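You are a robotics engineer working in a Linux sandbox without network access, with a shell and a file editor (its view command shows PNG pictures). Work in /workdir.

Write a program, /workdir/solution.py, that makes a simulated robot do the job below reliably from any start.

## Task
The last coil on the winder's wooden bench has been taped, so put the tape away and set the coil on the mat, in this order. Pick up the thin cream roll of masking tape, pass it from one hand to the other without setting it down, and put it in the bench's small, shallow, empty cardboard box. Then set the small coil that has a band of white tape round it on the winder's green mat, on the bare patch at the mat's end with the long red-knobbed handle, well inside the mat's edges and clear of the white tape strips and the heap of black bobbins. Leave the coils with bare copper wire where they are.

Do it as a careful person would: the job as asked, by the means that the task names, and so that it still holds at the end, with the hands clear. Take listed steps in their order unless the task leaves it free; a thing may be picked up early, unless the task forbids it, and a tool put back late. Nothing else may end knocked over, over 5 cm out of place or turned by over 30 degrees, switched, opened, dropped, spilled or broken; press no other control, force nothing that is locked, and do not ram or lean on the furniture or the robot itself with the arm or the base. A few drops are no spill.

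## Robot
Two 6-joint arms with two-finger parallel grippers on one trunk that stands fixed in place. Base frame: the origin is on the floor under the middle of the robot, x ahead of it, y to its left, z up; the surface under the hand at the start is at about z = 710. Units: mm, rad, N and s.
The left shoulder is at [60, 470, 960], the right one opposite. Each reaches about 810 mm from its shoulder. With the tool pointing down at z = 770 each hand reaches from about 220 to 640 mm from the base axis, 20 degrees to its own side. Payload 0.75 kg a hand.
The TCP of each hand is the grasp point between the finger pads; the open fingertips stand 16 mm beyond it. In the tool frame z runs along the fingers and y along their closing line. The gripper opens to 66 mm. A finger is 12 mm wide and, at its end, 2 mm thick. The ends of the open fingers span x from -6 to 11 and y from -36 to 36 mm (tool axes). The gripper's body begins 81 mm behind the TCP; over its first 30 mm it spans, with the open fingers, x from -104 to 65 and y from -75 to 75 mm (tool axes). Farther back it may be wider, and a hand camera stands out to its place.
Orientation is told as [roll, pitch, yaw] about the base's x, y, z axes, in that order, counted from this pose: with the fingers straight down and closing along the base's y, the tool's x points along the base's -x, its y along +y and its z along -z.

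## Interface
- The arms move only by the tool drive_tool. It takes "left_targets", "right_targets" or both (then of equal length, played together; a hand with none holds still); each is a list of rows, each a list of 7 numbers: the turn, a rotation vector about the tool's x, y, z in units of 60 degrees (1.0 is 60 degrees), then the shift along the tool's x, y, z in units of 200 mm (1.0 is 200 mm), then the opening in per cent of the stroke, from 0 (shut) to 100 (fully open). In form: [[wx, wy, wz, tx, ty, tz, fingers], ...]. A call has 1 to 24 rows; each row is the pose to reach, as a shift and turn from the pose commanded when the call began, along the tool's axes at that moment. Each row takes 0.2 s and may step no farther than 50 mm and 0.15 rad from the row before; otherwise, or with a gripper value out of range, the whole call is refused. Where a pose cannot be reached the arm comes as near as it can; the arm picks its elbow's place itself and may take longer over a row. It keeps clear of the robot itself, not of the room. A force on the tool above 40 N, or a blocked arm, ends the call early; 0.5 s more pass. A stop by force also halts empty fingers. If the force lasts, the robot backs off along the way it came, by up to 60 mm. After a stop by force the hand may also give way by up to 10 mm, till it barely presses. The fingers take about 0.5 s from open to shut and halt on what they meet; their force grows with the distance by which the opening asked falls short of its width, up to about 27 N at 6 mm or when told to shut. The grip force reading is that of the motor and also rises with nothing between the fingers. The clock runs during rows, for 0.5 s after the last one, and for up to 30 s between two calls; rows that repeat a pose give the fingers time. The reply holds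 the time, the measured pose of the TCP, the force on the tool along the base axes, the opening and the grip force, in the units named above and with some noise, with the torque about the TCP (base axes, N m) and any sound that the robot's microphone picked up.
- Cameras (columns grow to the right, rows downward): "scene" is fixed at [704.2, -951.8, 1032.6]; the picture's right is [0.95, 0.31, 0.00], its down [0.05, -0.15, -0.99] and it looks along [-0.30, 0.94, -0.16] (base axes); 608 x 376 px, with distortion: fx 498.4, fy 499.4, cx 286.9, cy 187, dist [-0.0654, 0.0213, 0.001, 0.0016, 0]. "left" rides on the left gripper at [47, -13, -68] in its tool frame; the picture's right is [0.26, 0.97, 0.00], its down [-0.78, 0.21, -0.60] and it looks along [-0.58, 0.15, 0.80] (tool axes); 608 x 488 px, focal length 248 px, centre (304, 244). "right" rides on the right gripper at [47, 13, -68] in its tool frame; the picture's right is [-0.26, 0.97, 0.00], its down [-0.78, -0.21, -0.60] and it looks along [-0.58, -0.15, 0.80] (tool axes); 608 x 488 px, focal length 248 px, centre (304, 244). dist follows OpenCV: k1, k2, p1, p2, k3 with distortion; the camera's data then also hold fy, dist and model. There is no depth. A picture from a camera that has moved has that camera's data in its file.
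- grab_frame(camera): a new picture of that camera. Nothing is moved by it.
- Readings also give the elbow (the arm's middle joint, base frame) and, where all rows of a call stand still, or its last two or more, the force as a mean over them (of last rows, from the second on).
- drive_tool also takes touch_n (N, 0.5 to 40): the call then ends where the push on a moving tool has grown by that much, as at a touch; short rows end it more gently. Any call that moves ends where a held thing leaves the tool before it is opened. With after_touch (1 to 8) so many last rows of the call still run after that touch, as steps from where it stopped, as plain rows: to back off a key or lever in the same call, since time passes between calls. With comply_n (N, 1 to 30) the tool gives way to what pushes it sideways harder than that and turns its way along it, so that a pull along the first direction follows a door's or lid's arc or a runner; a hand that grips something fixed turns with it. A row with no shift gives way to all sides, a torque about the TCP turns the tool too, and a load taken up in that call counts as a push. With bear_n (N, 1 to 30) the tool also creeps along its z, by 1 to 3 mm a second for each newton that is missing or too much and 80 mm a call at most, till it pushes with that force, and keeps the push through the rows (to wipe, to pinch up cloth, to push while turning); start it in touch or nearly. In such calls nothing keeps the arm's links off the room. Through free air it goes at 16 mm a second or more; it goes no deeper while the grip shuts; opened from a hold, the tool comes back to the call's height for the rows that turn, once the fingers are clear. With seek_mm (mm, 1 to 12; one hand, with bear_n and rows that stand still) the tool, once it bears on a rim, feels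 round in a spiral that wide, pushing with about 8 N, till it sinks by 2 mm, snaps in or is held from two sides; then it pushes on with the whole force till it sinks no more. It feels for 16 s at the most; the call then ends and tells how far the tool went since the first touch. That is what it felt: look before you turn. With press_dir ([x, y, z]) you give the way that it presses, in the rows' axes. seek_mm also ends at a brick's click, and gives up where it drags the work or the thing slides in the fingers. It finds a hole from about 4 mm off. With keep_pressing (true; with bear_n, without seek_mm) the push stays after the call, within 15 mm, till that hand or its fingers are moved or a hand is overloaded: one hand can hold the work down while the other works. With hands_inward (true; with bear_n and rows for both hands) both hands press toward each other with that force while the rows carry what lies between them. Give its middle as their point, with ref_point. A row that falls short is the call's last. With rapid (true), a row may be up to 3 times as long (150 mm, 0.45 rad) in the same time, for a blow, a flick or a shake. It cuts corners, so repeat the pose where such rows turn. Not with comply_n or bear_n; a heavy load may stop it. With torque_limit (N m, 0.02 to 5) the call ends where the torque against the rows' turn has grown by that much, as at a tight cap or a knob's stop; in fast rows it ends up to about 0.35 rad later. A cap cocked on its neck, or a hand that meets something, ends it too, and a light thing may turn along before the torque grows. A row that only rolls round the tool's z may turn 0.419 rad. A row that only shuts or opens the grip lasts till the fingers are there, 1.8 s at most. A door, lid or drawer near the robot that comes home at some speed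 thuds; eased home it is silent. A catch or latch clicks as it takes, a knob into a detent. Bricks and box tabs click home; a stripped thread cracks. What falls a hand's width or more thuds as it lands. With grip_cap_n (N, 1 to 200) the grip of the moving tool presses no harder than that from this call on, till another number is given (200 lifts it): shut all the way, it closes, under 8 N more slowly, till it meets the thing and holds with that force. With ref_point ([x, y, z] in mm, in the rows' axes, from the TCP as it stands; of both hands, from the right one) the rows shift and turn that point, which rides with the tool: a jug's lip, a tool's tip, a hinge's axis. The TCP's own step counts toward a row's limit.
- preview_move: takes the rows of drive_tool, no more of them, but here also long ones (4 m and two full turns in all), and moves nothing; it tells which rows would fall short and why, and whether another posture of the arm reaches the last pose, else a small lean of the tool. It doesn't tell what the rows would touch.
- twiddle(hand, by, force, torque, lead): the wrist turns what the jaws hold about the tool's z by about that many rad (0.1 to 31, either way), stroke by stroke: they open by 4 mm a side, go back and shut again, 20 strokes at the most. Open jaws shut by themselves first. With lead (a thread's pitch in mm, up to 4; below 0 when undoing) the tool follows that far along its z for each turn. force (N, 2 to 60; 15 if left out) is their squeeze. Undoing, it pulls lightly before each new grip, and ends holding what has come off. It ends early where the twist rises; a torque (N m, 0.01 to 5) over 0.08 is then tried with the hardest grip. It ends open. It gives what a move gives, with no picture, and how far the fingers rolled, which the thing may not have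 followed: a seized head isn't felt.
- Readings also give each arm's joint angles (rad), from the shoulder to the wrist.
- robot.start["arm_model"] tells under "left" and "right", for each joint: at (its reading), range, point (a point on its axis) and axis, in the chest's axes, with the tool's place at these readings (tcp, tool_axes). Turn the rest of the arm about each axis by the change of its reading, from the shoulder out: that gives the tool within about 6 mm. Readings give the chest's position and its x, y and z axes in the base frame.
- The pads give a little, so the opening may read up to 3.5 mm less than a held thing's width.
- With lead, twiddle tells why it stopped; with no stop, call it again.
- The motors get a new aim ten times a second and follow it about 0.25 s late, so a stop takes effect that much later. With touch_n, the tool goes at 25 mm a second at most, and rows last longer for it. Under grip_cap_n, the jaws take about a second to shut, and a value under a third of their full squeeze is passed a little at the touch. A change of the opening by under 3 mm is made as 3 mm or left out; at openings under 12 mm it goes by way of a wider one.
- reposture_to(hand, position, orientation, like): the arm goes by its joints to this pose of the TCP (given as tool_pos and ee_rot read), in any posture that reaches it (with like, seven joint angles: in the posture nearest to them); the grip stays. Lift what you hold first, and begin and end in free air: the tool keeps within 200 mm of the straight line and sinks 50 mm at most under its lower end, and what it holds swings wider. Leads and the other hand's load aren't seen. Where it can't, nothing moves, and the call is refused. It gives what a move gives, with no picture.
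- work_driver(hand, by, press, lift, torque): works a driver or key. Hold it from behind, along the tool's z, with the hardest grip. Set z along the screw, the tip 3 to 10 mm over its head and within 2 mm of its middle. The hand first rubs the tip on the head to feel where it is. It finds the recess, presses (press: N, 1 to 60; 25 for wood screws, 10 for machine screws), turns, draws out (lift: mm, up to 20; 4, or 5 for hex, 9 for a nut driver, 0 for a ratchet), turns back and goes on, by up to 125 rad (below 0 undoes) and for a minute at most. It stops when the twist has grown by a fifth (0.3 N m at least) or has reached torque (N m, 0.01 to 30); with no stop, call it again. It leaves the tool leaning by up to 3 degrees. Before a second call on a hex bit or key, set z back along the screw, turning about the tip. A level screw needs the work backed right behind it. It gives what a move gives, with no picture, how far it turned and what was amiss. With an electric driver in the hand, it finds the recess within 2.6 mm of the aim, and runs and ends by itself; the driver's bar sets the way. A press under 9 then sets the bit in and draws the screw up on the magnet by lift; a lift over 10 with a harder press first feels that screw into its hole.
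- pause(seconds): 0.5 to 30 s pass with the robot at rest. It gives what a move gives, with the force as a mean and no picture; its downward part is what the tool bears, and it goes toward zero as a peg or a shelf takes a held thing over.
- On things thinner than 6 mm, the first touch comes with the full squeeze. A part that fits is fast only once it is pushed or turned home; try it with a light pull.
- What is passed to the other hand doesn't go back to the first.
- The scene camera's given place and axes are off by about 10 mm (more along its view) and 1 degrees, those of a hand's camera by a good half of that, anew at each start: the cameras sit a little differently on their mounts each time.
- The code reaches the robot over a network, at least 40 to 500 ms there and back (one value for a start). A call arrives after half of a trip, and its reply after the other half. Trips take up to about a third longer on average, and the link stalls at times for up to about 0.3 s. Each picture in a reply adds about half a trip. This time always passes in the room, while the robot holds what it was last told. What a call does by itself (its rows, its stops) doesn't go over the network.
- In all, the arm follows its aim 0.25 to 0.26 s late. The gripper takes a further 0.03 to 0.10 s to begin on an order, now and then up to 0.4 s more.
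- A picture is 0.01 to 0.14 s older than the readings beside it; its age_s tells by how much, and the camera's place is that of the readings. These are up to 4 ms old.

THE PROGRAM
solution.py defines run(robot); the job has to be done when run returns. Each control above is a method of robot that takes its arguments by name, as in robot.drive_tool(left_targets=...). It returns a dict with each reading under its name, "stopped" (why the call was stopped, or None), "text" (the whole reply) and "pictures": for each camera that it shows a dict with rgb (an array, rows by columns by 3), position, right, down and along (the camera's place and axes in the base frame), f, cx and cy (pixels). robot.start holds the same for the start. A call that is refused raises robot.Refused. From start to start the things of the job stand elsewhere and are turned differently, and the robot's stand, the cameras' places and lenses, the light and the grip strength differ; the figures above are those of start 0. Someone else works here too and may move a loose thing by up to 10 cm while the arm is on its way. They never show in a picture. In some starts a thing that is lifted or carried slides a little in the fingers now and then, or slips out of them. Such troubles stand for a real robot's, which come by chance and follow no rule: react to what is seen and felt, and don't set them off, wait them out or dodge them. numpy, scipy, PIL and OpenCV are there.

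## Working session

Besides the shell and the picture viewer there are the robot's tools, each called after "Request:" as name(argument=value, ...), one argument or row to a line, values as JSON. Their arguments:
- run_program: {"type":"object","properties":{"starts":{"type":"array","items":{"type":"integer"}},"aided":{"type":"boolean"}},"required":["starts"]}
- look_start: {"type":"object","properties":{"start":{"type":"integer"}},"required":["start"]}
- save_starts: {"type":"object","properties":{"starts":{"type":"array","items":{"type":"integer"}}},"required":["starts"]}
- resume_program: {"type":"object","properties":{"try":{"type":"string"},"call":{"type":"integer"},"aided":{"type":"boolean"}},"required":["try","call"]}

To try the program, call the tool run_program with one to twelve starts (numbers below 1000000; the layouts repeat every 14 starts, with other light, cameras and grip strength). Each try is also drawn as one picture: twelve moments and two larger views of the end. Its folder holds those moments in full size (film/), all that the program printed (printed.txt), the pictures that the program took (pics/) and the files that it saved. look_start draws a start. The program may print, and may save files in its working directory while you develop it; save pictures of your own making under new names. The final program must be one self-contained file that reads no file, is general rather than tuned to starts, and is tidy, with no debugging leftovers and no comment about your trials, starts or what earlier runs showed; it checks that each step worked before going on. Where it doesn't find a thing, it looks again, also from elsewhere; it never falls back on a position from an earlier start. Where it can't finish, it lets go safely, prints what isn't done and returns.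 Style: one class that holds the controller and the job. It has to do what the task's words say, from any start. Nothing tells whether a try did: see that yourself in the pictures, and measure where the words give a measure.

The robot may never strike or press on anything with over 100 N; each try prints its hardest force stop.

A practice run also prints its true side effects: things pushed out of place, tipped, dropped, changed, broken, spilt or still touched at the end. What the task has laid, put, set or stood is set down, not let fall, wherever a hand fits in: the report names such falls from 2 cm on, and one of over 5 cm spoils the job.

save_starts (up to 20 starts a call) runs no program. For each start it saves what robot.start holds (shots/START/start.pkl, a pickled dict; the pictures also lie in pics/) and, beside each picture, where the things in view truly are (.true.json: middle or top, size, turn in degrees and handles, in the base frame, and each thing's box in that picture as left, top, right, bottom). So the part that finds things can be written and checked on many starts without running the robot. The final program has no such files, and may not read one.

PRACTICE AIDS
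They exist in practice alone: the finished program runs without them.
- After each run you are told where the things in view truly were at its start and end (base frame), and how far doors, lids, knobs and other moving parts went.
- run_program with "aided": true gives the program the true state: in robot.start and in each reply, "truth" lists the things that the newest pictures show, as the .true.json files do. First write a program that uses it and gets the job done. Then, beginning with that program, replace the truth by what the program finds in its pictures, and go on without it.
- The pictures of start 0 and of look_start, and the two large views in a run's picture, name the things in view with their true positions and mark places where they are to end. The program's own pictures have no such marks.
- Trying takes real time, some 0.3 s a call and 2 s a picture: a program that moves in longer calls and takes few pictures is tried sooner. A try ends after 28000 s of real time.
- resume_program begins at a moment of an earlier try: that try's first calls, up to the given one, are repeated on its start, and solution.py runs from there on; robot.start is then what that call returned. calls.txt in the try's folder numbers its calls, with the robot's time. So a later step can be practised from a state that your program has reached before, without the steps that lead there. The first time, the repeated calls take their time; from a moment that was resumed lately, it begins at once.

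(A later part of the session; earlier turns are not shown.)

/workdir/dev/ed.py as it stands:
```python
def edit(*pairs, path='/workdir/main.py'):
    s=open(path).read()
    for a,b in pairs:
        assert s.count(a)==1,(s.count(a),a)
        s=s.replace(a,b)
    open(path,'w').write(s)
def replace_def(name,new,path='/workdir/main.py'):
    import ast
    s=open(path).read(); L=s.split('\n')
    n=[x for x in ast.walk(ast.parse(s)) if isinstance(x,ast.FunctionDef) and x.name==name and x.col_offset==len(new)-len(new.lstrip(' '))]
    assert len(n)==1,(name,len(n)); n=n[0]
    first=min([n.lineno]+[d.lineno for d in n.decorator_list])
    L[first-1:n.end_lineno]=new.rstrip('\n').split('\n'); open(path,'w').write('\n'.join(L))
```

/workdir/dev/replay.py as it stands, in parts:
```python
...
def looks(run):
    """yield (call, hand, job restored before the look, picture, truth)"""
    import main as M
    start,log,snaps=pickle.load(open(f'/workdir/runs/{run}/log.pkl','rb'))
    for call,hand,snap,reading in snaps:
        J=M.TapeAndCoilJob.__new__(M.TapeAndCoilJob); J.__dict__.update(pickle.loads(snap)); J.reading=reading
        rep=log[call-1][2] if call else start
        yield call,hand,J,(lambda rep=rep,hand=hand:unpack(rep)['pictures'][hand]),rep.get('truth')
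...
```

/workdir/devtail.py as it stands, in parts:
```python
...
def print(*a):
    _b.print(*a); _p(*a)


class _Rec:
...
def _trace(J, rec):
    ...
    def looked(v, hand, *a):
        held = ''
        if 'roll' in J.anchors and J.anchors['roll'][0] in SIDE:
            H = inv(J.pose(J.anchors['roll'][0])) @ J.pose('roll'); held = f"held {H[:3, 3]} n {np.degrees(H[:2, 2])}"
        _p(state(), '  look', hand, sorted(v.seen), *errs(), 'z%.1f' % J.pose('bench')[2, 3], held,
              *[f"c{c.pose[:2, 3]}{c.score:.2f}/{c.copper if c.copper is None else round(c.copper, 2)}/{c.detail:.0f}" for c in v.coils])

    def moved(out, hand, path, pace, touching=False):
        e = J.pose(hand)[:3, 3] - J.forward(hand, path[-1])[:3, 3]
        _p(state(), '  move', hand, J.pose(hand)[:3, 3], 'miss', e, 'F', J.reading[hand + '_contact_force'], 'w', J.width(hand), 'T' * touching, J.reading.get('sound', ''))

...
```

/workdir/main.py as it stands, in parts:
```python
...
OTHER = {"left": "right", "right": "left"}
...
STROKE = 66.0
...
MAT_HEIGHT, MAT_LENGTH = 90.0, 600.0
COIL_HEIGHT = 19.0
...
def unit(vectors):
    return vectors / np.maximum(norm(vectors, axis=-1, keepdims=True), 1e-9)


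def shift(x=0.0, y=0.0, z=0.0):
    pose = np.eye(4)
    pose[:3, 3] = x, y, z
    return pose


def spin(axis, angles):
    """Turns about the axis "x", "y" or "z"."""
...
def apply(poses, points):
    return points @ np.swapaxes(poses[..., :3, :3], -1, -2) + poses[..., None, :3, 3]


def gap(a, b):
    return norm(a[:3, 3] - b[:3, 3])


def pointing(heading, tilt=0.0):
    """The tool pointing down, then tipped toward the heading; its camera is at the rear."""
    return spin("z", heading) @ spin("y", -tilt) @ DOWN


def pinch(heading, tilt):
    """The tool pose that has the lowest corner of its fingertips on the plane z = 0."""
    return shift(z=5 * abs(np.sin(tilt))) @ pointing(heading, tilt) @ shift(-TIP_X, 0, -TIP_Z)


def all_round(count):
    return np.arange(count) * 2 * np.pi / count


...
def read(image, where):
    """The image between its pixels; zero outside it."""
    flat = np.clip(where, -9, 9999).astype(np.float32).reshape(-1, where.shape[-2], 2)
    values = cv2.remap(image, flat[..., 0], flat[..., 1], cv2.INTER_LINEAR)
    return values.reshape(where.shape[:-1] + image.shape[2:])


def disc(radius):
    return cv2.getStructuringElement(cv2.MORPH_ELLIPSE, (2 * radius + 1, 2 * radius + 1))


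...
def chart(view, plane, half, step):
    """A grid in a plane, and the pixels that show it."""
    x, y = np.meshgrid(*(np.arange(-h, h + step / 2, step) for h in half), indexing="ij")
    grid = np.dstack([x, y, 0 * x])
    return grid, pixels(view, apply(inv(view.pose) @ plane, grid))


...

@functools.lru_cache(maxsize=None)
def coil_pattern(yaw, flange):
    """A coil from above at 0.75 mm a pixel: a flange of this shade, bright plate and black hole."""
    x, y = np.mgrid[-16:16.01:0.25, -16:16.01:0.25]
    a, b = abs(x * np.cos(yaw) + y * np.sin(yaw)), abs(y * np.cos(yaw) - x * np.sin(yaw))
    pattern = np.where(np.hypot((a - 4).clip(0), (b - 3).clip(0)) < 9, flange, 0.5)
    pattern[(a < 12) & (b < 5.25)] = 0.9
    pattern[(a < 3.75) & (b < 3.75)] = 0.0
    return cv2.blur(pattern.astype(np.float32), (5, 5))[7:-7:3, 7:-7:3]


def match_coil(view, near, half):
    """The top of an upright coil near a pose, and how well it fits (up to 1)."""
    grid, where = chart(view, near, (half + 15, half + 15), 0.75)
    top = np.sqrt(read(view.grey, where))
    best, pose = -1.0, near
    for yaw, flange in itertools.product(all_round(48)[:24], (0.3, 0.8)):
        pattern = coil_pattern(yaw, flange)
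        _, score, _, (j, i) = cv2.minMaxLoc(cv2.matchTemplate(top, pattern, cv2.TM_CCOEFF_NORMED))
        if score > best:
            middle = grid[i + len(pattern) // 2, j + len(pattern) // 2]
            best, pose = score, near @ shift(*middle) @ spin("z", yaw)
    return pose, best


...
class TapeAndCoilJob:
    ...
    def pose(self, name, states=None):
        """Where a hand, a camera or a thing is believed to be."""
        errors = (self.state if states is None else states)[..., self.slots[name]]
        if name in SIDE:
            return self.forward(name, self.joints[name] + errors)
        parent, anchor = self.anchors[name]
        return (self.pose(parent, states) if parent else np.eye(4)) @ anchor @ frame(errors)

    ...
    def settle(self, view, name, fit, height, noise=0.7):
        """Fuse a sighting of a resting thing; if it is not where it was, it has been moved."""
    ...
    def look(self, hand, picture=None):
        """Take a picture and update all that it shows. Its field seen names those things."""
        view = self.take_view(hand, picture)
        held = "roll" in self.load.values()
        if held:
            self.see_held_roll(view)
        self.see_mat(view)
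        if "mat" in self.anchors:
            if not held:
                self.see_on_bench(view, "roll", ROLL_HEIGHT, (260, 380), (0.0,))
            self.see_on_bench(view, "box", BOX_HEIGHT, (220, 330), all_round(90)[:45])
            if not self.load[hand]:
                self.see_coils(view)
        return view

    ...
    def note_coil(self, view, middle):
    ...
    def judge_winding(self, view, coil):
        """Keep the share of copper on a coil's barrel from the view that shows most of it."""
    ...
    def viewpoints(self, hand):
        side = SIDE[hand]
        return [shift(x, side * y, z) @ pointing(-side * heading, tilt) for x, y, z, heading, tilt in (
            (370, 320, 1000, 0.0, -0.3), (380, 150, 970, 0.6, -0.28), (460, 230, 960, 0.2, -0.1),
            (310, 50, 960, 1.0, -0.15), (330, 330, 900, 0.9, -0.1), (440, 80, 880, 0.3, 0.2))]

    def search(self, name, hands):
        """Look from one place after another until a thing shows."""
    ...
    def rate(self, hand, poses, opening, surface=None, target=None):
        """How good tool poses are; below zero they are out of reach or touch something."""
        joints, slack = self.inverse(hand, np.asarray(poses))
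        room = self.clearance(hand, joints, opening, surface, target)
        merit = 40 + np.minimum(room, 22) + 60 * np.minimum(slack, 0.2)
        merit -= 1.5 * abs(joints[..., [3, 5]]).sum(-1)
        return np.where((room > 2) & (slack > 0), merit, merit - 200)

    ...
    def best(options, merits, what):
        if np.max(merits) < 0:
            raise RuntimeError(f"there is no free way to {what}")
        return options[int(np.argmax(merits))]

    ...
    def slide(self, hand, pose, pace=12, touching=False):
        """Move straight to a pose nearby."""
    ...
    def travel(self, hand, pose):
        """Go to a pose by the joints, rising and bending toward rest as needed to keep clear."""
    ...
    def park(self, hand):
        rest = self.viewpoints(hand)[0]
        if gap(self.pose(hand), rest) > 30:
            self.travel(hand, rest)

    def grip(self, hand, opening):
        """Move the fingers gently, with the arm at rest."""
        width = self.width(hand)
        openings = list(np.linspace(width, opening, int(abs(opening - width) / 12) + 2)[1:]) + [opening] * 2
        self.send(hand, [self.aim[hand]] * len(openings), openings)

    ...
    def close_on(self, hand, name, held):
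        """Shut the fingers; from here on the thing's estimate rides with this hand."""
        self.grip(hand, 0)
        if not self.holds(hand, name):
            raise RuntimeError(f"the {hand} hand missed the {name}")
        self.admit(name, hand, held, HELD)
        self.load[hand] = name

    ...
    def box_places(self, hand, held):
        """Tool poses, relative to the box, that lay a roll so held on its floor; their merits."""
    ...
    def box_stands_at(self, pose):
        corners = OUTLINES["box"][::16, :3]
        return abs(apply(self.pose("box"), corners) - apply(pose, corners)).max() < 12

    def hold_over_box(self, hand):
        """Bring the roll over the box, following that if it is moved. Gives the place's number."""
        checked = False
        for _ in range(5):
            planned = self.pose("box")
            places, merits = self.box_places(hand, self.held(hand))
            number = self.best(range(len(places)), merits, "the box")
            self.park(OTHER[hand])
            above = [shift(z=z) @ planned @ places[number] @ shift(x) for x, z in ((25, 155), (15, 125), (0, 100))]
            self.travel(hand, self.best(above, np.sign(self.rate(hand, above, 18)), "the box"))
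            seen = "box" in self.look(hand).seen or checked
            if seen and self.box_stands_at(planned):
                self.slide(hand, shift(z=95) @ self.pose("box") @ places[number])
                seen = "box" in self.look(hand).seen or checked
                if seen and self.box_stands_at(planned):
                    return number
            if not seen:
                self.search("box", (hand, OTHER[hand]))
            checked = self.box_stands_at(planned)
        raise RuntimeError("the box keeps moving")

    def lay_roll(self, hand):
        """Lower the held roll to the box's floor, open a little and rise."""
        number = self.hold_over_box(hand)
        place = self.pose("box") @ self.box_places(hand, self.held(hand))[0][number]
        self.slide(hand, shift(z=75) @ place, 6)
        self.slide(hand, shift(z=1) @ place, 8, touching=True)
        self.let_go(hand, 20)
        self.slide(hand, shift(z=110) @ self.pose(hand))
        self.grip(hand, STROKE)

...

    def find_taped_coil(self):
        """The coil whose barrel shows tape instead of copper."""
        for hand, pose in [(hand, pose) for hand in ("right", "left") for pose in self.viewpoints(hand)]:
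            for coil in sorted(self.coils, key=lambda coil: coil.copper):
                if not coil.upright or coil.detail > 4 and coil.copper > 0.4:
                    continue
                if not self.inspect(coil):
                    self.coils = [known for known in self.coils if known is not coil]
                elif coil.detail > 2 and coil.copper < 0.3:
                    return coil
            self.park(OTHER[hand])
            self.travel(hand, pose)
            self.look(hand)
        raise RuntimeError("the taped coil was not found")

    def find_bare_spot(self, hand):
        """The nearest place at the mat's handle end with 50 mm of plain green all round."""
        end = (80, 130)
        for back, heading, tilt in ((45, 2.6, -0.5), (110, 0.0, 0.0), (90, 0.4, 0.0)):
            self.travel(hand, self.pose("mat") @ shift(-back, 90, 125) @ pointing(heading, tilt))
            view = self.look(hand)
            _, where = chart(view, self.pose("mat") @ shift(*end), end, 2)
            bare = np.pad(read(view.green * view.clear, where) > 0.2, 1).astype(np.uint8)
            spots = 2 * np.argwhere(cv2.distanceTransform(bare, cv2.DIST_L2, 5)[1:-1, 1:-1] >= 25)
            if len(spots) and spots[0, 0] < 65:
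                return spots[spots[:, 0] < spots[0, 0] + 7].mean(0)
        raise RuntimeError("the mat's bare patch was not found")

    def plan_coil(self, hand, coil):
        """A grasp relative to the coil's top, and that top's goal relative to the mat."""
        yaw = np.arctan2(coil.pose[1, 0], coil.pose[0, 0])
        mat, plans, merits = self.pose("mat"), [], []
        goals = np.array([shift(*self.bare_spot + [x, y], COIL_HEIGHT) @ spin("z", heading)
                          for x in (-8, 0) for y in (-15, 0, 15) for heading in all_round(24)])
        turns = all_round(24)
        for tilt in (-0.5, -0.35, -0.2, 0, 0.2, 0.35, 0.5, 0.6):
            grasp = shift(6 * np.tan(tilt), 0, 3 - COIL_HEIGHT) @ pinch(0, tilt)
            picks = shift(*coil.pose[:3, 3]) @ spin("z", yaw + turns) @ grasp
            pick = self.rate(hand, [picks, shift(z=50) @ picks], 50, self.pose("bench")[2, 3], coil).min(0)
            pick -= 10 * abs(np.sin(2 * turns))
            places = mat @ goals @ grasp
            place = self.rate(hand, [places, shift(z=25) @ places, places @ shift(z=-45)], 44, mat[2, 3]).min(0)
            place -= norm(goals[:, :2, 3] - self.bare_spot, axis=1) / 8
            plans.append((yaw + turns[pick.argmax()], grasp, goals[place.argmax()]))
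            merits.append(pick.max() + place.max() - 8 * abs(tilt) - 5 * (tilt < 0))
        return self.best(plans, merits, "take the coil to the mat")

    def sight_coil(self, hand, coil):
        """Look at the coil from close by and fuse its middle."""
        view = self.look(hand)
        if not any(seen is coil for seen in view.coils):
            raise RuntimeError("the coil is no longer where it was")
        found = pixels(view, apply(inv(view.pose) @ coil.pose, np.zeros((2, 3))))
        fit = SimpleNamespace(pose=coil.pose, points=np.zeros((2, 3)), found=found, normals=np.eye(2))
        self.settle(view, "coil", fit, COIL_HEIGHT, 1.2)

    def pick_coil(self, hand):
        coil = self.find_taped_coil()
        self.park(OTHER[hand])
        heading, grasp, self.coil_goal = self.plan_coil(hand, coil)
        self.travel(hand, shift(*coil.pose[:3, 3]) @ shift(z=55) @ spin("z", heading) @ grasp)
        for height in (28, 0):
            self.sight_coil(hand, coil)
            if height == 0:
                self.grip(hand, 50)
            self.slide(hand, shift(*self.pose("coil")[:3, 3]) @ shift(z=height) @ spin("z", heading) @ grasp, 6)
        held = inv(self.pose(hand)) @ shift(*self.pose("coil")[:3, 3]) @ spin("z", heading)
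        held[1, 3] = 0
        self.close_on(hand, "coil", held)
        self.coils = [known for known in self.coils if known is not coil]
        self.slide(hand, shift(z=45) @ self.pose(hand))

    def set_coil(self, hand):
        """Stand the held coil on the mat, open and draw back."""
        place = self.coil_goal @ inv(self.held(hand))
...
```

View /workdir/pics/a.png

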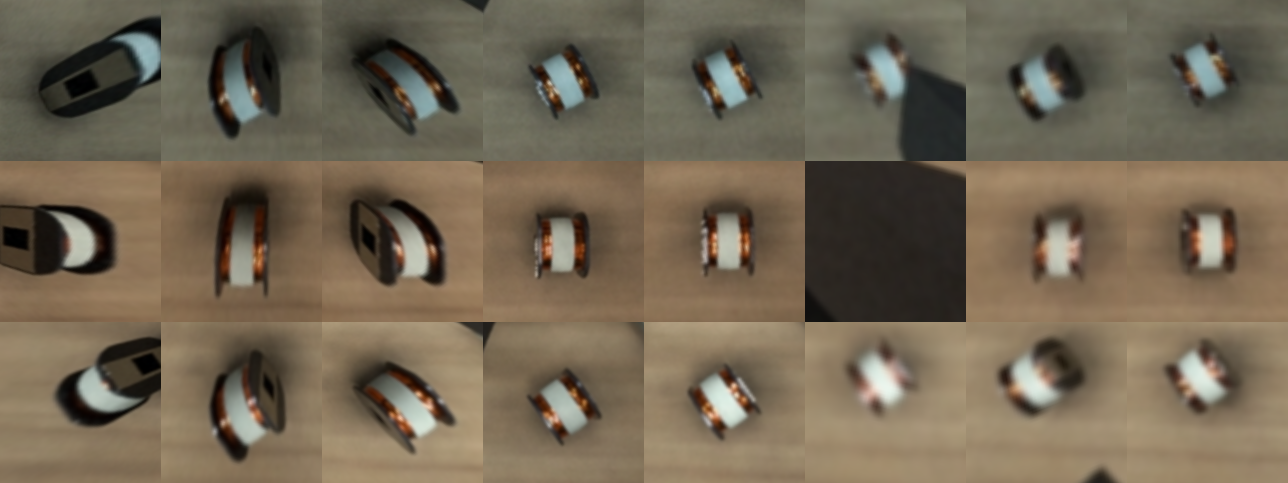

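```bash
cd /workdir && cat dev/ed.py && python - <<'E'
import sys; sys.path[:0]=['dev']
from ed import *
replace_def('coil_pattern','''def coil_pattern(yaw, flange):
    """A coil from above at 0.75 mm a pixel.

    Upright it shows a flange of this shade with a bright plate and a black hole. Lying (flange is
    None) it shows its band of tape between darker ends, with its axis along the yaw.
    """
    x, y = np.mgrid[-16:16.01:0.25, -16:16.01:0.25]
    a, b = abs(x * np.cos(yaw) + y * np.sin(yaw)), abs(y * np.cos(yaw) - x * np.sin(yaw))
    if flange is None:
        pattern = np.where((a < 10) & (b < 11.5), np.where(a < 4.5, 0.9, 0.2), 0.5)
    else:
        pattern = np.where(np.hypot((a - 4).clip(0), (b - 3).clip(0)) < 9, flange, 0.5)
        pattern[(a < 12) & (b < 5.25)] = 0.9
        pattern[(a < 3.75) & (b < 3.75)] = 0.0
    return cv2.blur(pattern.astype(np.float32), (5, 5))[7:-7:3, 7:-7:3]
''')
edit(('''def match_coil(view, near, half):
    """The top of an upright coil near a pose, and how well it fits (up to 1)."""''','''def match_coil(view, near, half, upright=True):
    """The top of a coil near a pose, and how well it fits (up to 1)."""'''),
('''    top = np.sqrt(read(view.grey, where))
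''','''    top = np.sqrt(read(view.grey if upright else view.rgb[..., 2], where))
'''),
('(0.3, 0.8)):','(0.3, 0.8) if upright else (None,)):'))
E
sed -n '/^@functools/,/^def match_coil/p' main.py | tail -8
cat > dev/t_lie2.py <<'E'
import sys; sys.path[:0]=['dev','.']
from replay import *
import main as M
from numpy.linalg import inv,norm
from multiprocessing import Pool
np.set_printoptions(precision=1,suppress=True,linewidth=150)
def one(run):
    out=[]
    for call,hand,J,pic,truth in looks(run):
        t=truth['things'] if isinstance(truth,dict) else truth
        def note(view,middle):
            top=middle@M.shift(z=9.5)
            a=M.match_coil(view,top,9); b=M.match_coil(view,top,9,False)
            c=min(t,key=lambda x:norm(np.array(x.get('centre',x.get('top')))-middle[:3,3])); d=norm(np.array(c.get('centre',c.get('top')))-middle[:3,3])
            kind='none' if d>45 or 'coil' not in c['name'] else ('lying' if 30<c.get('tilt',0)<150 else c['name'][:5])
            e=view.pose[:3,3]-top[:3,3]
            out.append((kind,run,call,a[1],b[1],np.degrees(np.arctan2(norm(e[:2]),e[2])),norm(e),np.degrees(np.arctan2(b[0][1,0],b[0][0,0])),b[0][:2,3]))
        J.note_coil=note
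        J.look(hand,pic())
    return out
if __name__=='__main__':
    import glob
    runs=[r.split('/')[-1] for r in sorted(glob.glob('runs/016*')+glob.glob('runs/012*'))]
    R=sum(Pool(6).map(one,runs),[])
    for r in R:
        if r[0] in('lying','none') or r[3]<0.6: print(r[0],r[1],r[2],'up %.2f lie %.2f ang %.0f d %.0f yaw %.0f'%r[3:8],r[8])
    for k in('taped','loose'):
        A=np.array([r[3:5] for r in R if r[0]==k]); print(k,len(A),np.percentile(A,[0,5,50,95,100],axis=0).T*100)
E
nproc; python dev/t_lie2.py
```

```text
def edit(*pairs, path='/workdir/main.py'):
    s=open(path).read()
    for a,b in pairs:
        assert s.count(a)==1,(s.count(a),a)
        s=s.replace(a,b)
    open(path,'w').write(s)
def replace_def(name,new,path='/workdir/main.py'):
    import ast
    s=open(path).read(); L=s.split('\n')
    n=[x for x in ast.walk(ast.parse(s)) if isinstance(x,ast.FunctionDef) and x.name==name and x.col_offset==len(new)-len(new.lstrip(' '))]
    assert len(n)==1,(name,len(n)); n=n[0]
    first=min([n.lineno]+[d.lineno for d in n.decorator_list])
    L[first-1:n.end_lineno]=new.rstrip('\n').split('\n'); open(path,'w').write('\n'.join(L))
2
none 012_start14 0 up 0.82 lie 0.52 ang 16 d 380 yaw 72 [ 259.1 -405.8]
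none 012_start14 0 up 0.22 lie 0.23 ang 51 d 465 yaw -3 [653.4 119.5]
none 012_start15 8 up 0.79 lie 0.52 ang 38 d 416 yaw 98 [ 476.6 -356.6]
none 012_start15 30 up 0.24 lie 0.07 ang 22 d 272 yaw 98 [399.3  31.2]
none 012_start16 0 up 0.24 lie 0.27 ang 53 d 509 yaw 167 [674.  208.5]
none 012_start16 10 up 0.19 lie 0.07 ang 28 d 413 yaw 173 [406.9 115.2]
taped 012_start16 31 up 0.54 lie 0.56 ang 59 d 455 yaw 165 [ 483.3 -212.9]
taped 012_start16 34 up 0.57 lie 0.57 ang 57 d 433 yaw 165 [ 483.3 -212.9]
taped 012_start16 36 up 0.57 lie 0.55 ang 56 d 420 yaw 165 [ 483.3 -212.8]
none 012_start18 0 up 0.77 lie 0.55 ang 7 d 385 yaw 95 [ 265.4 -307.1]
none 012_start18 9 up 0.33 lie 0.33 ang 36 d 420 yaw 7 [314.9  55.7]
none 012_start18 15 up 0.29 lie 0.57 ang 29 d 142 yaw 142 [548.  -72.5]
taped 012_start18 29 up 0.57 lie 0.56 ang 56 d 428 yaw 156 [ 378.1 -224.6]
taped 012_start18 32 up 0.58 lie 0.51 ang 54 d 412 yaw 164 [ 378.1 -225.3]
none 012_start18 68 up 0.26 lie 0.32 ang 66 d 250 yaw 96 [ 143.4 -270.7]
none 012_start19 0 up 0.84 lie 0.51 ang 14 d 444 yaw 75 [ 254.7 -318.1]
none 012_start19 0 up 0.22 lie 0.41 ang 50 d 470 yaw 113 [463.2 363.4]
loose 012_start19 32 up 0.33 lie 0.34 ang 60 d 524 yaw 8 [ 261.2 -297.1]
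taped 012_start20 0 up 0.60 lie 0.41 ang 20 d 396 yaw 164 [ 486.6 -317.3]
none 012_start20 0 up 0.78 lie 0.50 ang 11 d 379 yaw 6 [ 392.7 -418.7]
taped 012_start20 6 up 0.60 lie 0.41 ang 20 d 376 yaw 104 [ 476.4 -317.9]
none 012_start20 8 up 0.76 lie 0.46 ang 40 d 421 yaw 82 [ 393.1 -411.6]
taped 012_start20 30 up 0.60 lie 0.52 ang 62 d 519 yaw 22 [ 486.3 -313.3]
none 012_start20 35 up 0.15 lie 0.13 ang 68 d 648 yaw 7 [ 510.6 -493.5]
none 012_start21 0 up 0.31 lie 0.51 ang 32 d 419 yaw 166 [329.8 -76.8]
none 012_start21 5 up 0.32 lie 0.46 ang 32 d 417 yaw 157 [336.3 -74.8]
none 012_start21 7 up 0.73 lie 0.54 ang 28 d 360 yaw 83 [ 372.6 -325.3]
none 012_start21 32 up 0.59 lie 0.64 ang 67 d 488 yaw 172 [ 369.9 -318.9]
none 012_start21 34 up 0.37 lie 0.52 ang 67 d 486 yaw 157 [ 366.  -333.8]
none 012_start21 63 up 0.35 lie 0.41 ang 50 d 208 yaw 52 [354.  -91.9]
none 012_start21 63 up 0.37 lie 0.43 ang 56 d 241 yaw -0 [311.9 -94.5]
none 012_start22 0 up 0.74 lie 0.51 ang 18 d 438 yaw 112 [ 342.2 -406.3]
none 012_start22 8 up 0.84 lie 0.49 ang 39 d 418 yaw 75 [ 318. -411.]
taped 012_start22 32 up 0.52 lie 0.66 ang 61 d 515 yaw 172 [ 473.9 -314.8]
none 012_start22 35 up 0.25 lie 0.41 ang 24 d 279 yaw 157 [421.2   4.1]
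none 012_start22 37 up 0.25 lie 0.12 ang 21 d 274 yaw 150 [418.3   4.1]
none 012_start23 12 up 0.14 lie 0.25 ang 37 d 408 yaw 8 [557.6  46.3]
none 012_start23 12 up 0.16 lie 0.24 ang 40 d 428 yaw 173 [555.4 -27.2]
none 012_start23 17 up 0.25 lie 0.35 ang 51 d 227 yaw 67 [ 324.2 -118.3]
none 012_start23 32 up 0.35 lie 0.31 ang 59 d 444 yaw 7 [ 506.5 -210.7]
none 012_start23 32 up 0.15 lie 0.12 ang 63 d 504 yaw -0 [ 201.1 -283.3]
none 012_start23 56 up 0.22 lie 0.38 ang 61 d 410 yaw 7 [ 508.8 -343.5]
none 012_start23 66 up 0.29 lie 0.31 ang 23 d 160 yaw 157 [ 254.6 -160.1]
none 012_start23 68 up 0.30 lie 0.37 ang 26 d 133 yaw 165 [ 267.3 -166.1]
none 012_start25 36 up 0.37 lie 0.36 ang 68 d 501 yaw 7 [ 228.2 -365.3]
none 012_start27 0 up 0.82 lie 0.48 ang 10 d 429 yaw 2 [ 248.8 -315. ]
none 012_start31 0 up 0.82 lie 0.49 ang 14 d 420 yaw 61 [ 214.4 -308.9]
none 012_start31 20 up 0.40 lie 0.75 ang 57 d 163 yaw 158 [542.1 -51.2]
none 012_start31 22 up 0.38 lie 0.74 ang 61 d 145 yaw 150 [538.6 -54.7]
none 012_start31 27 up 0.66 lie 0.52 ang 21 d 395 yaw 98 [ 210.1 -320.6]
none 012_start31 53 up 0.31 lie 0.36 ang 68 d 533 yaw 8 [ 186.5 -354.1]
none 016_start0 0 up 0.34 lie 0.51 ang 43 d 549 yaw 109 [380.8 -70.9]
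none 016_start0 10 up 0.27 lie 0.29 ang 30 d 393 yaw 157 [285.6 101.8]
none 016_start0 19 up 0.38 lie 0.71 ang 68 d 303 yaw 165 [ 563.1 -223.3]
none 016_start0 19 up 0.36 lie 0.71 ang 63 d 247 yaw 37 [ 496.3 -239. ]
lying 016_start0 34 up 0.43 lie 0.42 ang 59 d 135 yaw 150 [ 395.2 -241.3]
lying 016_start0 34 up 0.43 lie 0.30 ang 66 d 170 yaw 165 [ 382.5 -226.3]
none 016_start0 37 up 0.39 lie 0.67 ang 68 d 315 yaw 165 [ 561.8 -215.6]
lying 016_start0 37 up 0.47 lie 0.71 ang 46 d 171 yaw 112 [ 402.8 -243.1]
lying 016_start0 40 up 0.42 lie 0.76 ang 48 d 158 yaw 120 [ 402.8 -239.4]
lying 016_start0 43 up 0.49 lie 0.83 ang 6 d 150 yaw 120 [ 401.1 -240.8]
lying 016_start0 46 up 0.46 lie 0.83 ang 15 d 193 yaw 120 [ 401.2 -241.6]
lying 016_start0 50 up 0.47 lie 0.76 ang 17 d 347 yaw 120 [ 401.8 -242.6]
none 016_start5 0 up 0.79 lie 0.46 ang 20 d 459 yaw 0 [ 270.1 -326.9]
none 016_start5 18 up 0.32 lie 0.67 ang 65 d 245 yaw 173 [ 384.  -107.5]
none 016_start5 22 up 0.33 lie 0.68 ang 52 d 169 yaw 31 [387.  -78.2]
lying 016_start5 33 up 0.47 lie 0.53 ang 61 d 144 yaw 98 [ 442.5 -166.8]
lying 016_start5 36 up 0.51 lie 0.76 ang 48 d 156 yaw 91 [ 439.  -172.8]
lying 016_start5 39 up 0.52 lie 0.69 ang 50 d 149 yaw 106 [ 438.2 -170.6]
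lying 016_start5 42 up 0.47 lie 0.80 ang 11 d 133 yaw 91 [ 439.7 -172.1]
lying 016_start5 45 up 0.47 lie 0.77 ang 16 d 179 yaw 91 [ 438.1 -172.1]
lying 016_start5 51 up 0.51 lie 0.87 ang 10 d 307 yaw 91 [ 439.  -171.8]
none 016_start8 8 up 0.81 lie 0.47 ang 40 d 412 yaw 67 [ 314.5 -410.3]
lying 016_start8 38 up 0.48 lie 0.42 ang 59 d 140 yaw 142 [ 431.4 -303.7]
lying 016_start8 38 up 0.35 lie 0.58 ang 51 d 115 yaw 142 [ 436.  -296.2]
lying 016_start8 41 up 0.48 lie 0.69 ang 44 d 146 yaw 120 [ 436.  -298.4]
lying 016_start8 44 up 0.46 lie 0.73 ang 43 d 136 yaw 127 [ 433.8 -295.9]
lying 016_start8 47 up 0.46 lie 0.83 ang 4 d 131 yaw 127 [ 432.8 -297.4]
lying 016_start8 50 up 0.48 lie 0.80 ang 10 d 172 yaw 127 [ 432.5 -298.2]
taped 121 [[51.8 59.5 78.4 86.8 93.4]
 [35.6 41.4 48.3 56.4 65.9]]
loose 39 [[33.3 61.  76.2 85.9 88. ]
 [33.8 39.8 49.9 55.7 57. ]]
```

```bash
cd /workdir && cat > dev/t_edge.py <<'E'
import sys; sys.path[:0]=['dev','.']
from replay import *
from main import *
np.set_printoptions(precision=0,suppress=True,linewidth=150)
for run,cl in (('014_start8',41),('016_start0',19)):
  for call,hand,J,pic,truth in looks(run):
    if call==cl:
        mat=J.pose('mat'); J.coils=[]; turns=all_round(24)
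        goals = np.array([shift(*J.bare_spot + [x, y], COIL_HEIGHT) @ spin("z", heading) for x in (-8, 0) for y in (-15, 0, 15) for heading in all_round(24)])
        print(run,mat[:3,3])
        for tilt in (-.7,-.6,-.5,-.35,0,.35,.5,.6,.7):
            grasp = shift(6 * np.tan(tilt), 0, 3 - COIL_HEIGHT) @ pinch(0, tilt)
            places = mat @ goals @ grasp
            place = J.rate(hand, [places, shift(z=25) @ places, places @ shift(z=-45)], 44, mat[2, 3]).min(0)
            o=[]
            for dx in (-40,-30,-20,-10,0,10):
                picks = mat@shift(dx,160,-71) @ spin("z", turns) @ grasp
                o.append([J.rate(hand, [picks, q], 50, J.pose("bench")[2, 3]).min(0).max() for q in (shift(z=50) @ picks,picks@shift(z=-50))])
            print('%5.2f'%tilt,'place %4.0f'%place.max(),'vert',np.array(o)[:,0],'axis',np.array(o)[:,1])
E
python dev/t_edge.py
```

```text
014_start8 [ 538. -401.  799.]
-0.70 place   71 vert [  63.   61.   55.   46. -164. -170.] axis [  63.   63.   63.   60.   52. -153.]
-0.60 place   71 vert [  70.   61.   52. -155. -165. -167.] axis [  71.   70.   61.   54. -151. -158.]
-0.50 place   70 vert [  70.   61.   51. -158. -163. -168.] axis [  71.   63.   55. -151. -155. -160.]
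-0.35 place   66 vert [  60.   51. -153. -154. -164. -169.] axis [  62.   55. -153. -154. -154. -164.]
 0.00 place -150 vert [  58. -152. -162. -167. -176. -177.] axis [  58. -152. -162. -167. -176. -177.]
 0.35 place   53 vert [  72.   68.   58. -152. -162. -169.] axis [  72.   70.   61. -149. -159. -169.]
 0.50 place   58 vert [  70.   64.   58. -151. -160. -167.] axis [  70.   68.   62.   53. -156. -165.]
 0.60 place   58 vert [  69.   62.   54. -154. -164. -167.] axis [  70.   69.   63.   56.   46. -163.]
 0.70 place   66 vert [  68.   62.   53.   45. -165. -169.] axis [  69.   69.   67.   63.   53. -157.]
016_start0 [ 594. -400.  799.]
-0.70 place   70 vert [  63.   61.   53.   45. -165. -170.] axis [  63.   63.   63.   59.   52. -153.]
-0.60 place   71 vert [  70.   61.   52. -154. -163. -168.] axis [  71.   70.   61.   54. -151. -158.]
-0.50 place   70 vert [  70.   60.   50. -154. -162. -168.] axis [  71.   63.   55. -151. -153. -155.]
-0.35 place   64 vert [  60.   51. -153. -154. -164. -169.] axis [  62.   54. -153. -154. -154. -164.]
 0.00 place -177 vert [  56. -156. -168. -174. -187. -193.] axis [  56. -156. -168. -174. -187. -193.]
 0.35 place   53 vert [  72.   69.   59. -151. -161. -169.] axis [  72.   71.   61. -149. -159. -169.]
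 0.50 place   54 vert [  71.   68.   60. -150. -160. -166.] axis [  71.   69.   67.   58. -150. -160.]
 0.60 place   58 vert [  70.   63.   57. -151. -161. -167.] axis [  70.   70.   64.   58.   49. -160.]
 0.70 place   67 vert [  69.   61.   53.   45. -164. -169.] axis [  70.   69.   68.   62.   52. -158.]
```

```bash
cd /workdir && python - <<'E'
import sys; sys.path[:0]=['dev']
from ed import *
edit(('def coil_pattern(yaw, flange):','@functools.lru_cache(maxsize=None)\ndef coil_pattern(yaw, flange):'))
replace_def('see_coils','''    def unlike_wood(self, view, where, clear):
        """Which pixels of a chart of the bench are bluer, redder or much darker than its wood."""
        top = read(view.rgb, where)
        wood = self.wood.setdefault(view.hand, np.median(top[clear], 0))
        top[~clear] = np.median(top[clear], 0)
        grey, tint = top.mean(2), (top + 4) / (wood + 4)
        return ((tint[..., 2] > 1.25 * tint[..., 0]) | (tint[..., 0] > 1.3 * tint[..., 1])
                | (grey < 0.5 * cv2.medianBlur(grey.astype(np.uint8), 51)))

    def see_coils(self, view, on_mat=False):
        """Note the coils in view: small patches of another colour on the bench or the bare mat."""
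        middle, half = ((52, 90, 0), (60, 98)) if on_mat else ((-185, 300, -MAT_HEIGHT), (215, 400))
        step, plane = 1.5, self.pose("mat") @ shift(*middle) @ shift(z=COIL_HEIGHT / 2)
        grid, where = chart(view, plane, half, step)
        near = norm(apply(plane, grid) - view.pose[:3, 3], axis=2) < 2.6 * (view.pose - plane)[2, 3]
        clear = near & (read(view.clear, where) > 0.99)
        if clear.sum() < 2000:
            return
        odd = read(view.green, where) < 0.2 if on_mat else self.unlike_wood(view, where, clear)
        odd = cv2.morphologyEx(np.uint8(odd & clear), cv2.MORPH_CLOSE, disc(2))
        odd = cv2.morphologyEx(odd, cv2.MORPH_OPEN, disc(5))
        inner = cv2.erode(np.uint8(clear), disc(1), borderValue=0)
        for contour in cv2.findContours(odd, cv2.RETR_LIST, cv2.CHAIN_APPROX_NONE)[0]:
            (j, i), size, _ = cv2.minAreaRect(contour)
            whole = inner[contour[:, 0, 1], contour[:, 0, 0]].mean() > 0.9
            if whole and odd[int(i), int(j)] and 17 < step * min(size) < 38 and step * max(size) < 75:
                self.note_coil(view, plane @ shift(*grid[int(i), int(j), :2], COIL_HEIGHT / 2))
''')
replace_def('note_coil','''    def note_coil(self, view, pose):
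        """Note a patch as an upright coil, as the taped coil on its side, or as yet unclear."""
        from_above = unit(view.pose[:3, 3] - pose[:3, 3])[2] > 0.8
        for stance, least in (("upright", 0.6), ("lying", 0.7 if from_above else 1)):
            top, score = match_coil(view, pose, 9, stance == "upright")
            if score > least:
                break
        else:
            stance, top = "unclear", pose
        coil = min(self.coils, key=lambda known: gap(known.pose, top), default=None)
        if coil is None or gap(coil.pose, top) > 24:
            coil = SimpleNamespace(copper=0.5, detail=0.0)
            self.coils.append(coil)
        coil.pose, coil.stance = top, stance
        view.coils.append(coil)
        if stance == "upright":
            self.judge_winding(view, coil)
''')
replace_def('inspect','''    def forget(self, coil):
        self.coils = [known for known in self.coils if known is not coil]

    def inspect(self, coil, outlooks):
        """Look at a coil from the freest outlook (back, up, tilt). False if it does not show."""
        poses = [shift(*coil.pose[:3, 3]) @ spin("z", heading) @ shift(-back, 0, up) @ pointing(0, tilt)
                 for heading in all_round(16) for back, up, tilt in outlooks]
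        hand = "right" if coil.pose[1, 3] < 80 else "left"
        self.park(OTHER[hand])
        merits = self.rate(hand, poses, STROKE)
        if merits.max() < 0:
            return False
        self.travel(hand, poses[merits.argmax()])
        coil.copper, coil.detail = 0.5, 0.0
        if any(seen is coil for seen in self.look(hand).coils) and coil.stance != "unclear":
            return True
        self.forget(coil)
        return False

    def is_taped(self, coil):
        """Whether a coil shows tape from close by: on top if it lies, else on its barrel."""
        if coil.stance != "upright" and not self.inspect(coil, ((0, 55, -0.5), (-35, 50, -0.6))):
            return False
        return coil.stance == "lying" or (self.inspect(coil, ((70, 35, 0), (40, 45, 0.35), (100, 90, 0.35)))
                                          and coil.detail > 2 and coil.copper < 0.3)
''')
replace_def('find_taped_coil','''    def find_taped_coil(self):
        """Go through the coils not known to be bare; from the second round on, unclear ones too."""
        outlooks = [(hand, pose) for hand in ("right", "left") for pose in self.viewpoints(hand)]
        outlooks.insert(1, ("right", self.mat_viewpoints()[0]))
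        for number, (hand, pose) in enumerate(outlooks):
            for coil in sorted(self.coils, key=lambda coil: (coil.stance == "unclear", coil.copper)):
                bare = coil.detail > 4 and coil.copper > 0.4
                if not bare and (number > 1 or coil.stance != "unclear") and self.is_taped(coil):
                    return coil
            if number == 0:
                self.coils = [coil for coil in self.coils if coil.stance != "unclear"]
            self.park(OTHER[hand])
            self.travel(hand, pose)
            self.look(hand)
        raise RuntimeError("the taped coil was not found")
''')
replace_def('find_bare_spot','''    def mat_viewpoints(self):
        return [self.pose("mat") @ shift(-back, 90, 125) @ pointing(heading, tilt)
                for back, heading, tilt in ((45, 2.6, -0.5), (110, 0.0, 0.0), (90, 0.4, 0.0))]

    def find_bare_spot(self, hand):
        """The nearest place at the mat's handle end with 50 mm of plain green all round."""
        end = (80, 130)
        for pose in self.mat_viewpoints():
            self.travel(hand, pose)
            view = self.look(hand)
            _, where = chart(view, self.pose("mat") @ shift(*end), end, 2)
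            bare = np.pad(read(view.green * view.clear, where) > 0.2, 1).astype(np.uint8)
            spots = 2 * np.argwhere(cv2.distanceTransform(bare, cv2.DIST_L2, 5)[1:-1, 1:-1] >= 25)
            if len(spots) and spots[0, 0] < 65:
                return spots[spots[:, 0] < spots[0, 0] + 7].mean(0)
        raise RuntimeError("the mat's bare patch was not found")
''')
replace_def('plan_coil','''    def plan_coil(self, hand, coil):
        """A heading, the tool's poses on the coil's top to take and to leave it, and its goal.

        A lying coil is taken with the tool tipped one way and left with it tipped the other way,
        which stands it up.
        """
        upright = coil.stance == "upright"
        yaw, turns = np.arctan2(coil.pose[1, 0], coil.pose[0, 0]), all_round(24 if upright else 2)
        mat, plans, merits = self.pose("mat"), [], []
        goals = np.array([shift(*self.bare_spot + [x, y], COIL_HEIGHT) @ spin("z", heading)
                          for x in (-8, 0) for y in (-15, 0, 15) for heading in all_round(24)])
        for tilt in (-0.7, -0.5, -0.35, 0.35, 0.5, 0.6) if upright else (-0.7, 0.6):
            grasp, release = (shift(6 * np.tan(angle), 0, (3 if upright else 7) - COIL_HEIGHT) @ pinch(0, angle)
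                              for angle in (tilt, tilt if upright else -0.7 * np.sign(tilt)))
            picks = shift(*coil.pose[:3, 3]) @ spin("z", yaw + turns) @ grasp
            pick = self.rate(hand, [picks, picks @ shift(z=-55)], 50, coil.pose[2, 3] - 10, coil).min(0)
            pick -= 10 * abs(np.sin(2 * turns))
            places = mat @ goals @ release
            place = self.rate(hand, [places, shift(z=25) @ places, places @ shift(z=-45)], 44, mat[2, 3]).min(0)
            place -= norm(goals[:, :2, 3] - self.bare_spot, axis=1) / 8
            plans.append((yaw + turns[pick.argmax()], grasp, release, goals[place.argmax()]))
            merits.append(pick.max() + place.max() - 8 * abs(tilt) - 3 * (tilt > 0))
        return self.best(plans, merits, "take the coil to the mat")
''')
edit(('''        self.settle(view, "coil", fit, COIL_HEIGHT, 1.2)''','''        on_mat = coil.pose[2, 3] > self.pose("mat")[2, 3]
        if not self.settle(view, "coil", fit, COIL_HEIGHT + on_mat * MAT_HEIGHT, 1.2):
            raise RuntimeError("the coil's place is unclear")'''))
replace_def('pick_coil','''    def pick_coil(self, hand):
        coil = self.find_taped_coil()
        self.park(OTHER[hand])
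        heading, grasp, release, self.coil_goal = self.plan_coil(hand, coil)
        turned = spin("z", heading) @ grasp
        self.travel(hand, shift(*coil.pose[:3, 3]) @ turned @ shift(z=-60))
        for distance in (32, 0):
            self.sight_coil(hand, coil)
            if distance == 0:
                self.grip(hand, 50)
            goal = shift(*self.pose("coil")[:3, 3]) @ turned
            self.slide(hand, goal @ shift(z=-distance), 6)
        held = inv(self.pose(hand)) @ goal @ inv(release)
        held[1, 3] = 0
        self.close_on(hand, "coil", held)
        self.forget(coil)
        self.slide(hand, self.pose(hand) @ shift(z=-55))
''')
replace_def('hold_over_box','''    def hold_over_box(self, hand):
        """Bring the roll over the box, following that if it is moved. Gives the place's number.

        The roll may hide the rim; then a second look from farther off has to confirm the box.
        """
        searched = retried = False
        for _ in range(6):
            planned = self.pose("box")
            places, merits = self.box_places(hand, self.held(hand))
            number = self.best(range(len(places)), merits, "the box")
            self.park(OTHER[hand])
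            above = [shift(z=z) @ planned @ places[number] @ shift(x) for x, z in ((25, 155), (15, 125), (0, 100))]
            self.travel(hand, self.best(above, np.sign(self.rate(hand, above, 18)), "the box"))
            if "box" not in self.look(hand).seen and not searched:
                self.search("box", (hand, OTHER[hand]))
                searched = True
            elif self.box_stands_at(planned):
                self.slide(hand, shift(z=95) @ self.pose("box") @ places[number])
                if ("box" in self.look(hand).seen or searched or retried) and self.box_stands_at(planned):
                    return number
                retried = True
            if not self.box_stands_at(planned):
                searched = retried = False
        raise RuntimeError("the box keeps moving")
''')
edit(('self.slide(hand, shift(z=1) @ place, 8, touching=True)','self.slide(hand, shift(z=3) @ place, 8, touching=True)'))
E
sed -i 's/{c.score:.2f}/{c.stance[:2]}/' devtail.py; sed -n '/def put_tape_away/,/the coil$/p' main.py; sed -n 1,200p dev/mock.py
```

```text
    def put_tape_away(self):
        """Go on from wherever the roll is until it is seen in the box."""
        hand = next((hand for hand in SIDE if self.load[hand] == "roll"), None)
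        if hand is None:
            if "roll" not in self.anchors:
                self.search("roll", ("right", "left"))
            if self.taker and self.in_box(self.pose("roll")):
                return
            for each in SIDE:
                self.park(each)
            hand = self.taker or self.choose_giver()
            try:
                self.pick_roll(hand)
            finally:
                if not self.load[hand]:
                    del self.anchors["roll"]
        if not self.taker:
            self.pass_roll(hand, OTHER[hand])
        self.park(OTHER[self.taker])
        self.lay_roll(self.taker)
        if "roll" not in self.look(self.taker).seen:
            self.search("roll", (self.taker, OTHER[self.taker]))
        if not self.in_box(self.pose("roll")):
            raise RuntimeError("the roll is not in the box")

    # ------------------------------------------------------------ the coil
"""kinematics-only runs on displaced layouts"""
import sys,os; os.environ['OMP_NUM_THREADS']='1'; os.environ['OPENBLAS_NUM_THREADS']='1'; sys.path[:0]=['dev','.']
from common import load,np
import main as M, traceback, collections
from main import shift,spin,inv,norm,SimpleNamespace as NS
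from multiprocessing import Pool
np.set_printoptions(precision=0)
LAY=[((550,-203),(328,27,-28),(428,-291),(259,-420),(655,-305)),((558,-154),(372,112,98),(512,-253),(477,-370),(655,-255)),((535,-112),(425,210,30),(486,-210),(461,-320),(655,-205)),
((503,-29),(307,104,82),(325,-191),(214,-320),(605,-205)),((518,-40),(318,-30,125),(392,-214),(267,-320),(605,-205)),((356,-92),(381,162,52),(328,-194),(260,-320),(605,-205)),
((431,-216),(334,77,-91),(481,-319),(394,-420),(605,-305)),((503,-91),(295,-11,156),(477,-187),(372,-320),(605,-205)),((382,-224),(371,90,161),(478,-316),(328,-420),(605,-305)),
((481,-97),(285,-76,113),(248,-242),(216,-370),(605,-255)),((412,-226),(283,-32,-108),(318,-228),(227,-370),(605,-255)),((406,-151),(310,126,-151),(360,-252),(260,-370),(605,-255)),((467,40),(296,-41,-96),(275,-212),(253,-320),(605,-205))]
START=load(0)
class Mock(M.TapeAndCoilJob):
    def __init__(s,L,rng):
        super().__init__(NS(start=dict(START),Refused=KeyboardInterrupt)); s.L=L; s.rng=rng; s.minroom=(99,''); s.phase=''; s.minslack=(9,)
        for h in M.SIDE: s.joints[h]=s.inverse(h,s.viewpoints(h)[0])[0]
        s.admit('mat','bench',shift(*L[4]-[55,95],90),0); s.admit('box','bench',shift(*L[1][:2],70)@spin('z',np.radians(L[1][2])),0); s.admit('roll','bench',shift(*L[0],8),0)
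        s.coils=[s.new(L[2],0.),s.new(L[3],1.)]
    def new(s,p,c): return NS(pose=shift(*p,729)@spin('z',s.rng.uniform(0,3.14)),copper=c,detail=9,upright=True,score=.8)
    def look(s,hand,picture=None):
        for c in s.coils:
            if c.detail==0: c.detail,c.copper=9,0
        if 'roll' not in s.anchors: s.admit('roll','box',shift(z=-58),0)
        return NS(seen={'mat','box','roll'},coils=s.coils)
    def width(s,h): return s.opening[h] or (6 if s.phase=='tape' else 23)
    def grip(s,h,o): s.opening[h]=o
    def follow(s,h,path,pace,touching=False):
        if pace==30:
            r=s.clearance(h,path,s.width(h)).min(); s.minroom=min(s.minroom,(round(r),[f.name for f in traceback.extract_stack()][-3]))
        sl=np.minimum(path-M.JOINT_LOW,M.JOINT_HIGH-path); s.minslack=min(s.minslack,(round(float(sl.min()),2),int(sl.min(0).argmin()),*[(f.name,f.lineno) for f in traceback.extract_stack()][-3])); s.joints[h]=path[-1]
    def sight_coil(s,h,c): s.admit('coil',None,c.pose,0)
def free(L):
    r,b,c,j,m=L; ex,ey=m-[55,95]; B=inv(shift(*b[:2])@spin('z',np.radians(b[2])))
    d=lambda p:norm((abs((B@[*p,0,1])[:2])-[92,75]).clip(0))
    cs=M.apply(inv(B),np.array([[x,y,0] for x in(-86,86) for y in(-66,66)]))
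    return d(r)>56 and d(c)>35 and d(j)>25 and norm(r-c)>75 and norm(r-j)>75 and norm(c-j)>55 and max(ex-400+50,240)<r[0]<ex-25 and max(ex-400+20,225)<c[0]<ex-35 and c[1]>ey-80 and cs[:,0].min()>max(ex-400,180) and cs[:,0].max()<ex-15
def go(k):
    rng=np.random.default_rng(k)
    while True:
        L=[np.array(x,float) for x in LAY[k%13]]; w=k//13%4
        for x in L: x[:2]+=rng.normal(0,3,2)
        if w==3: break
        a=rng.uniform(0,6.3); L[w][:2]+=rng.uniform(30,100)*np.array([np.cos(a),np.sin(a)])
        if free(L): break
    J=Mock(L,rng); err=''
    try:
        J.phase='tape'; J.put_tape_away(); J.phase='coil'; J.bare_spot=np.array([52,85.]); J.park('left')
        J.travel('right',J.pose('mat')@shift(-45,90,125)@M.pointing(2.6,-.5)); J.pick_coil('right'); J.set_coil('right'); J.clear_hands()
    except Exception as e: err=f"{e!r} in {[f.name for f in traceback.extract_tb(e.__traceback__)][2:-1]}"
    return k,w,L,err,J.minroom,J.minslack
if __name__=='__main__':
    n=0
    for k,w,L,err,room,sl in Pool(2).imap(go,range(int(sys.argv[1]),int(sys.argv[2])) if len(sys.argv)==3 else map(int,sys.argv[2:])):
        n+=bool(err)
        if err or room[0]<6 or sl[0]<-.05: print(k,k%13,'rbc-'[w],*L[:3],L[4]-[55,95],err,room,sl)
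    print(n,'failed')
```

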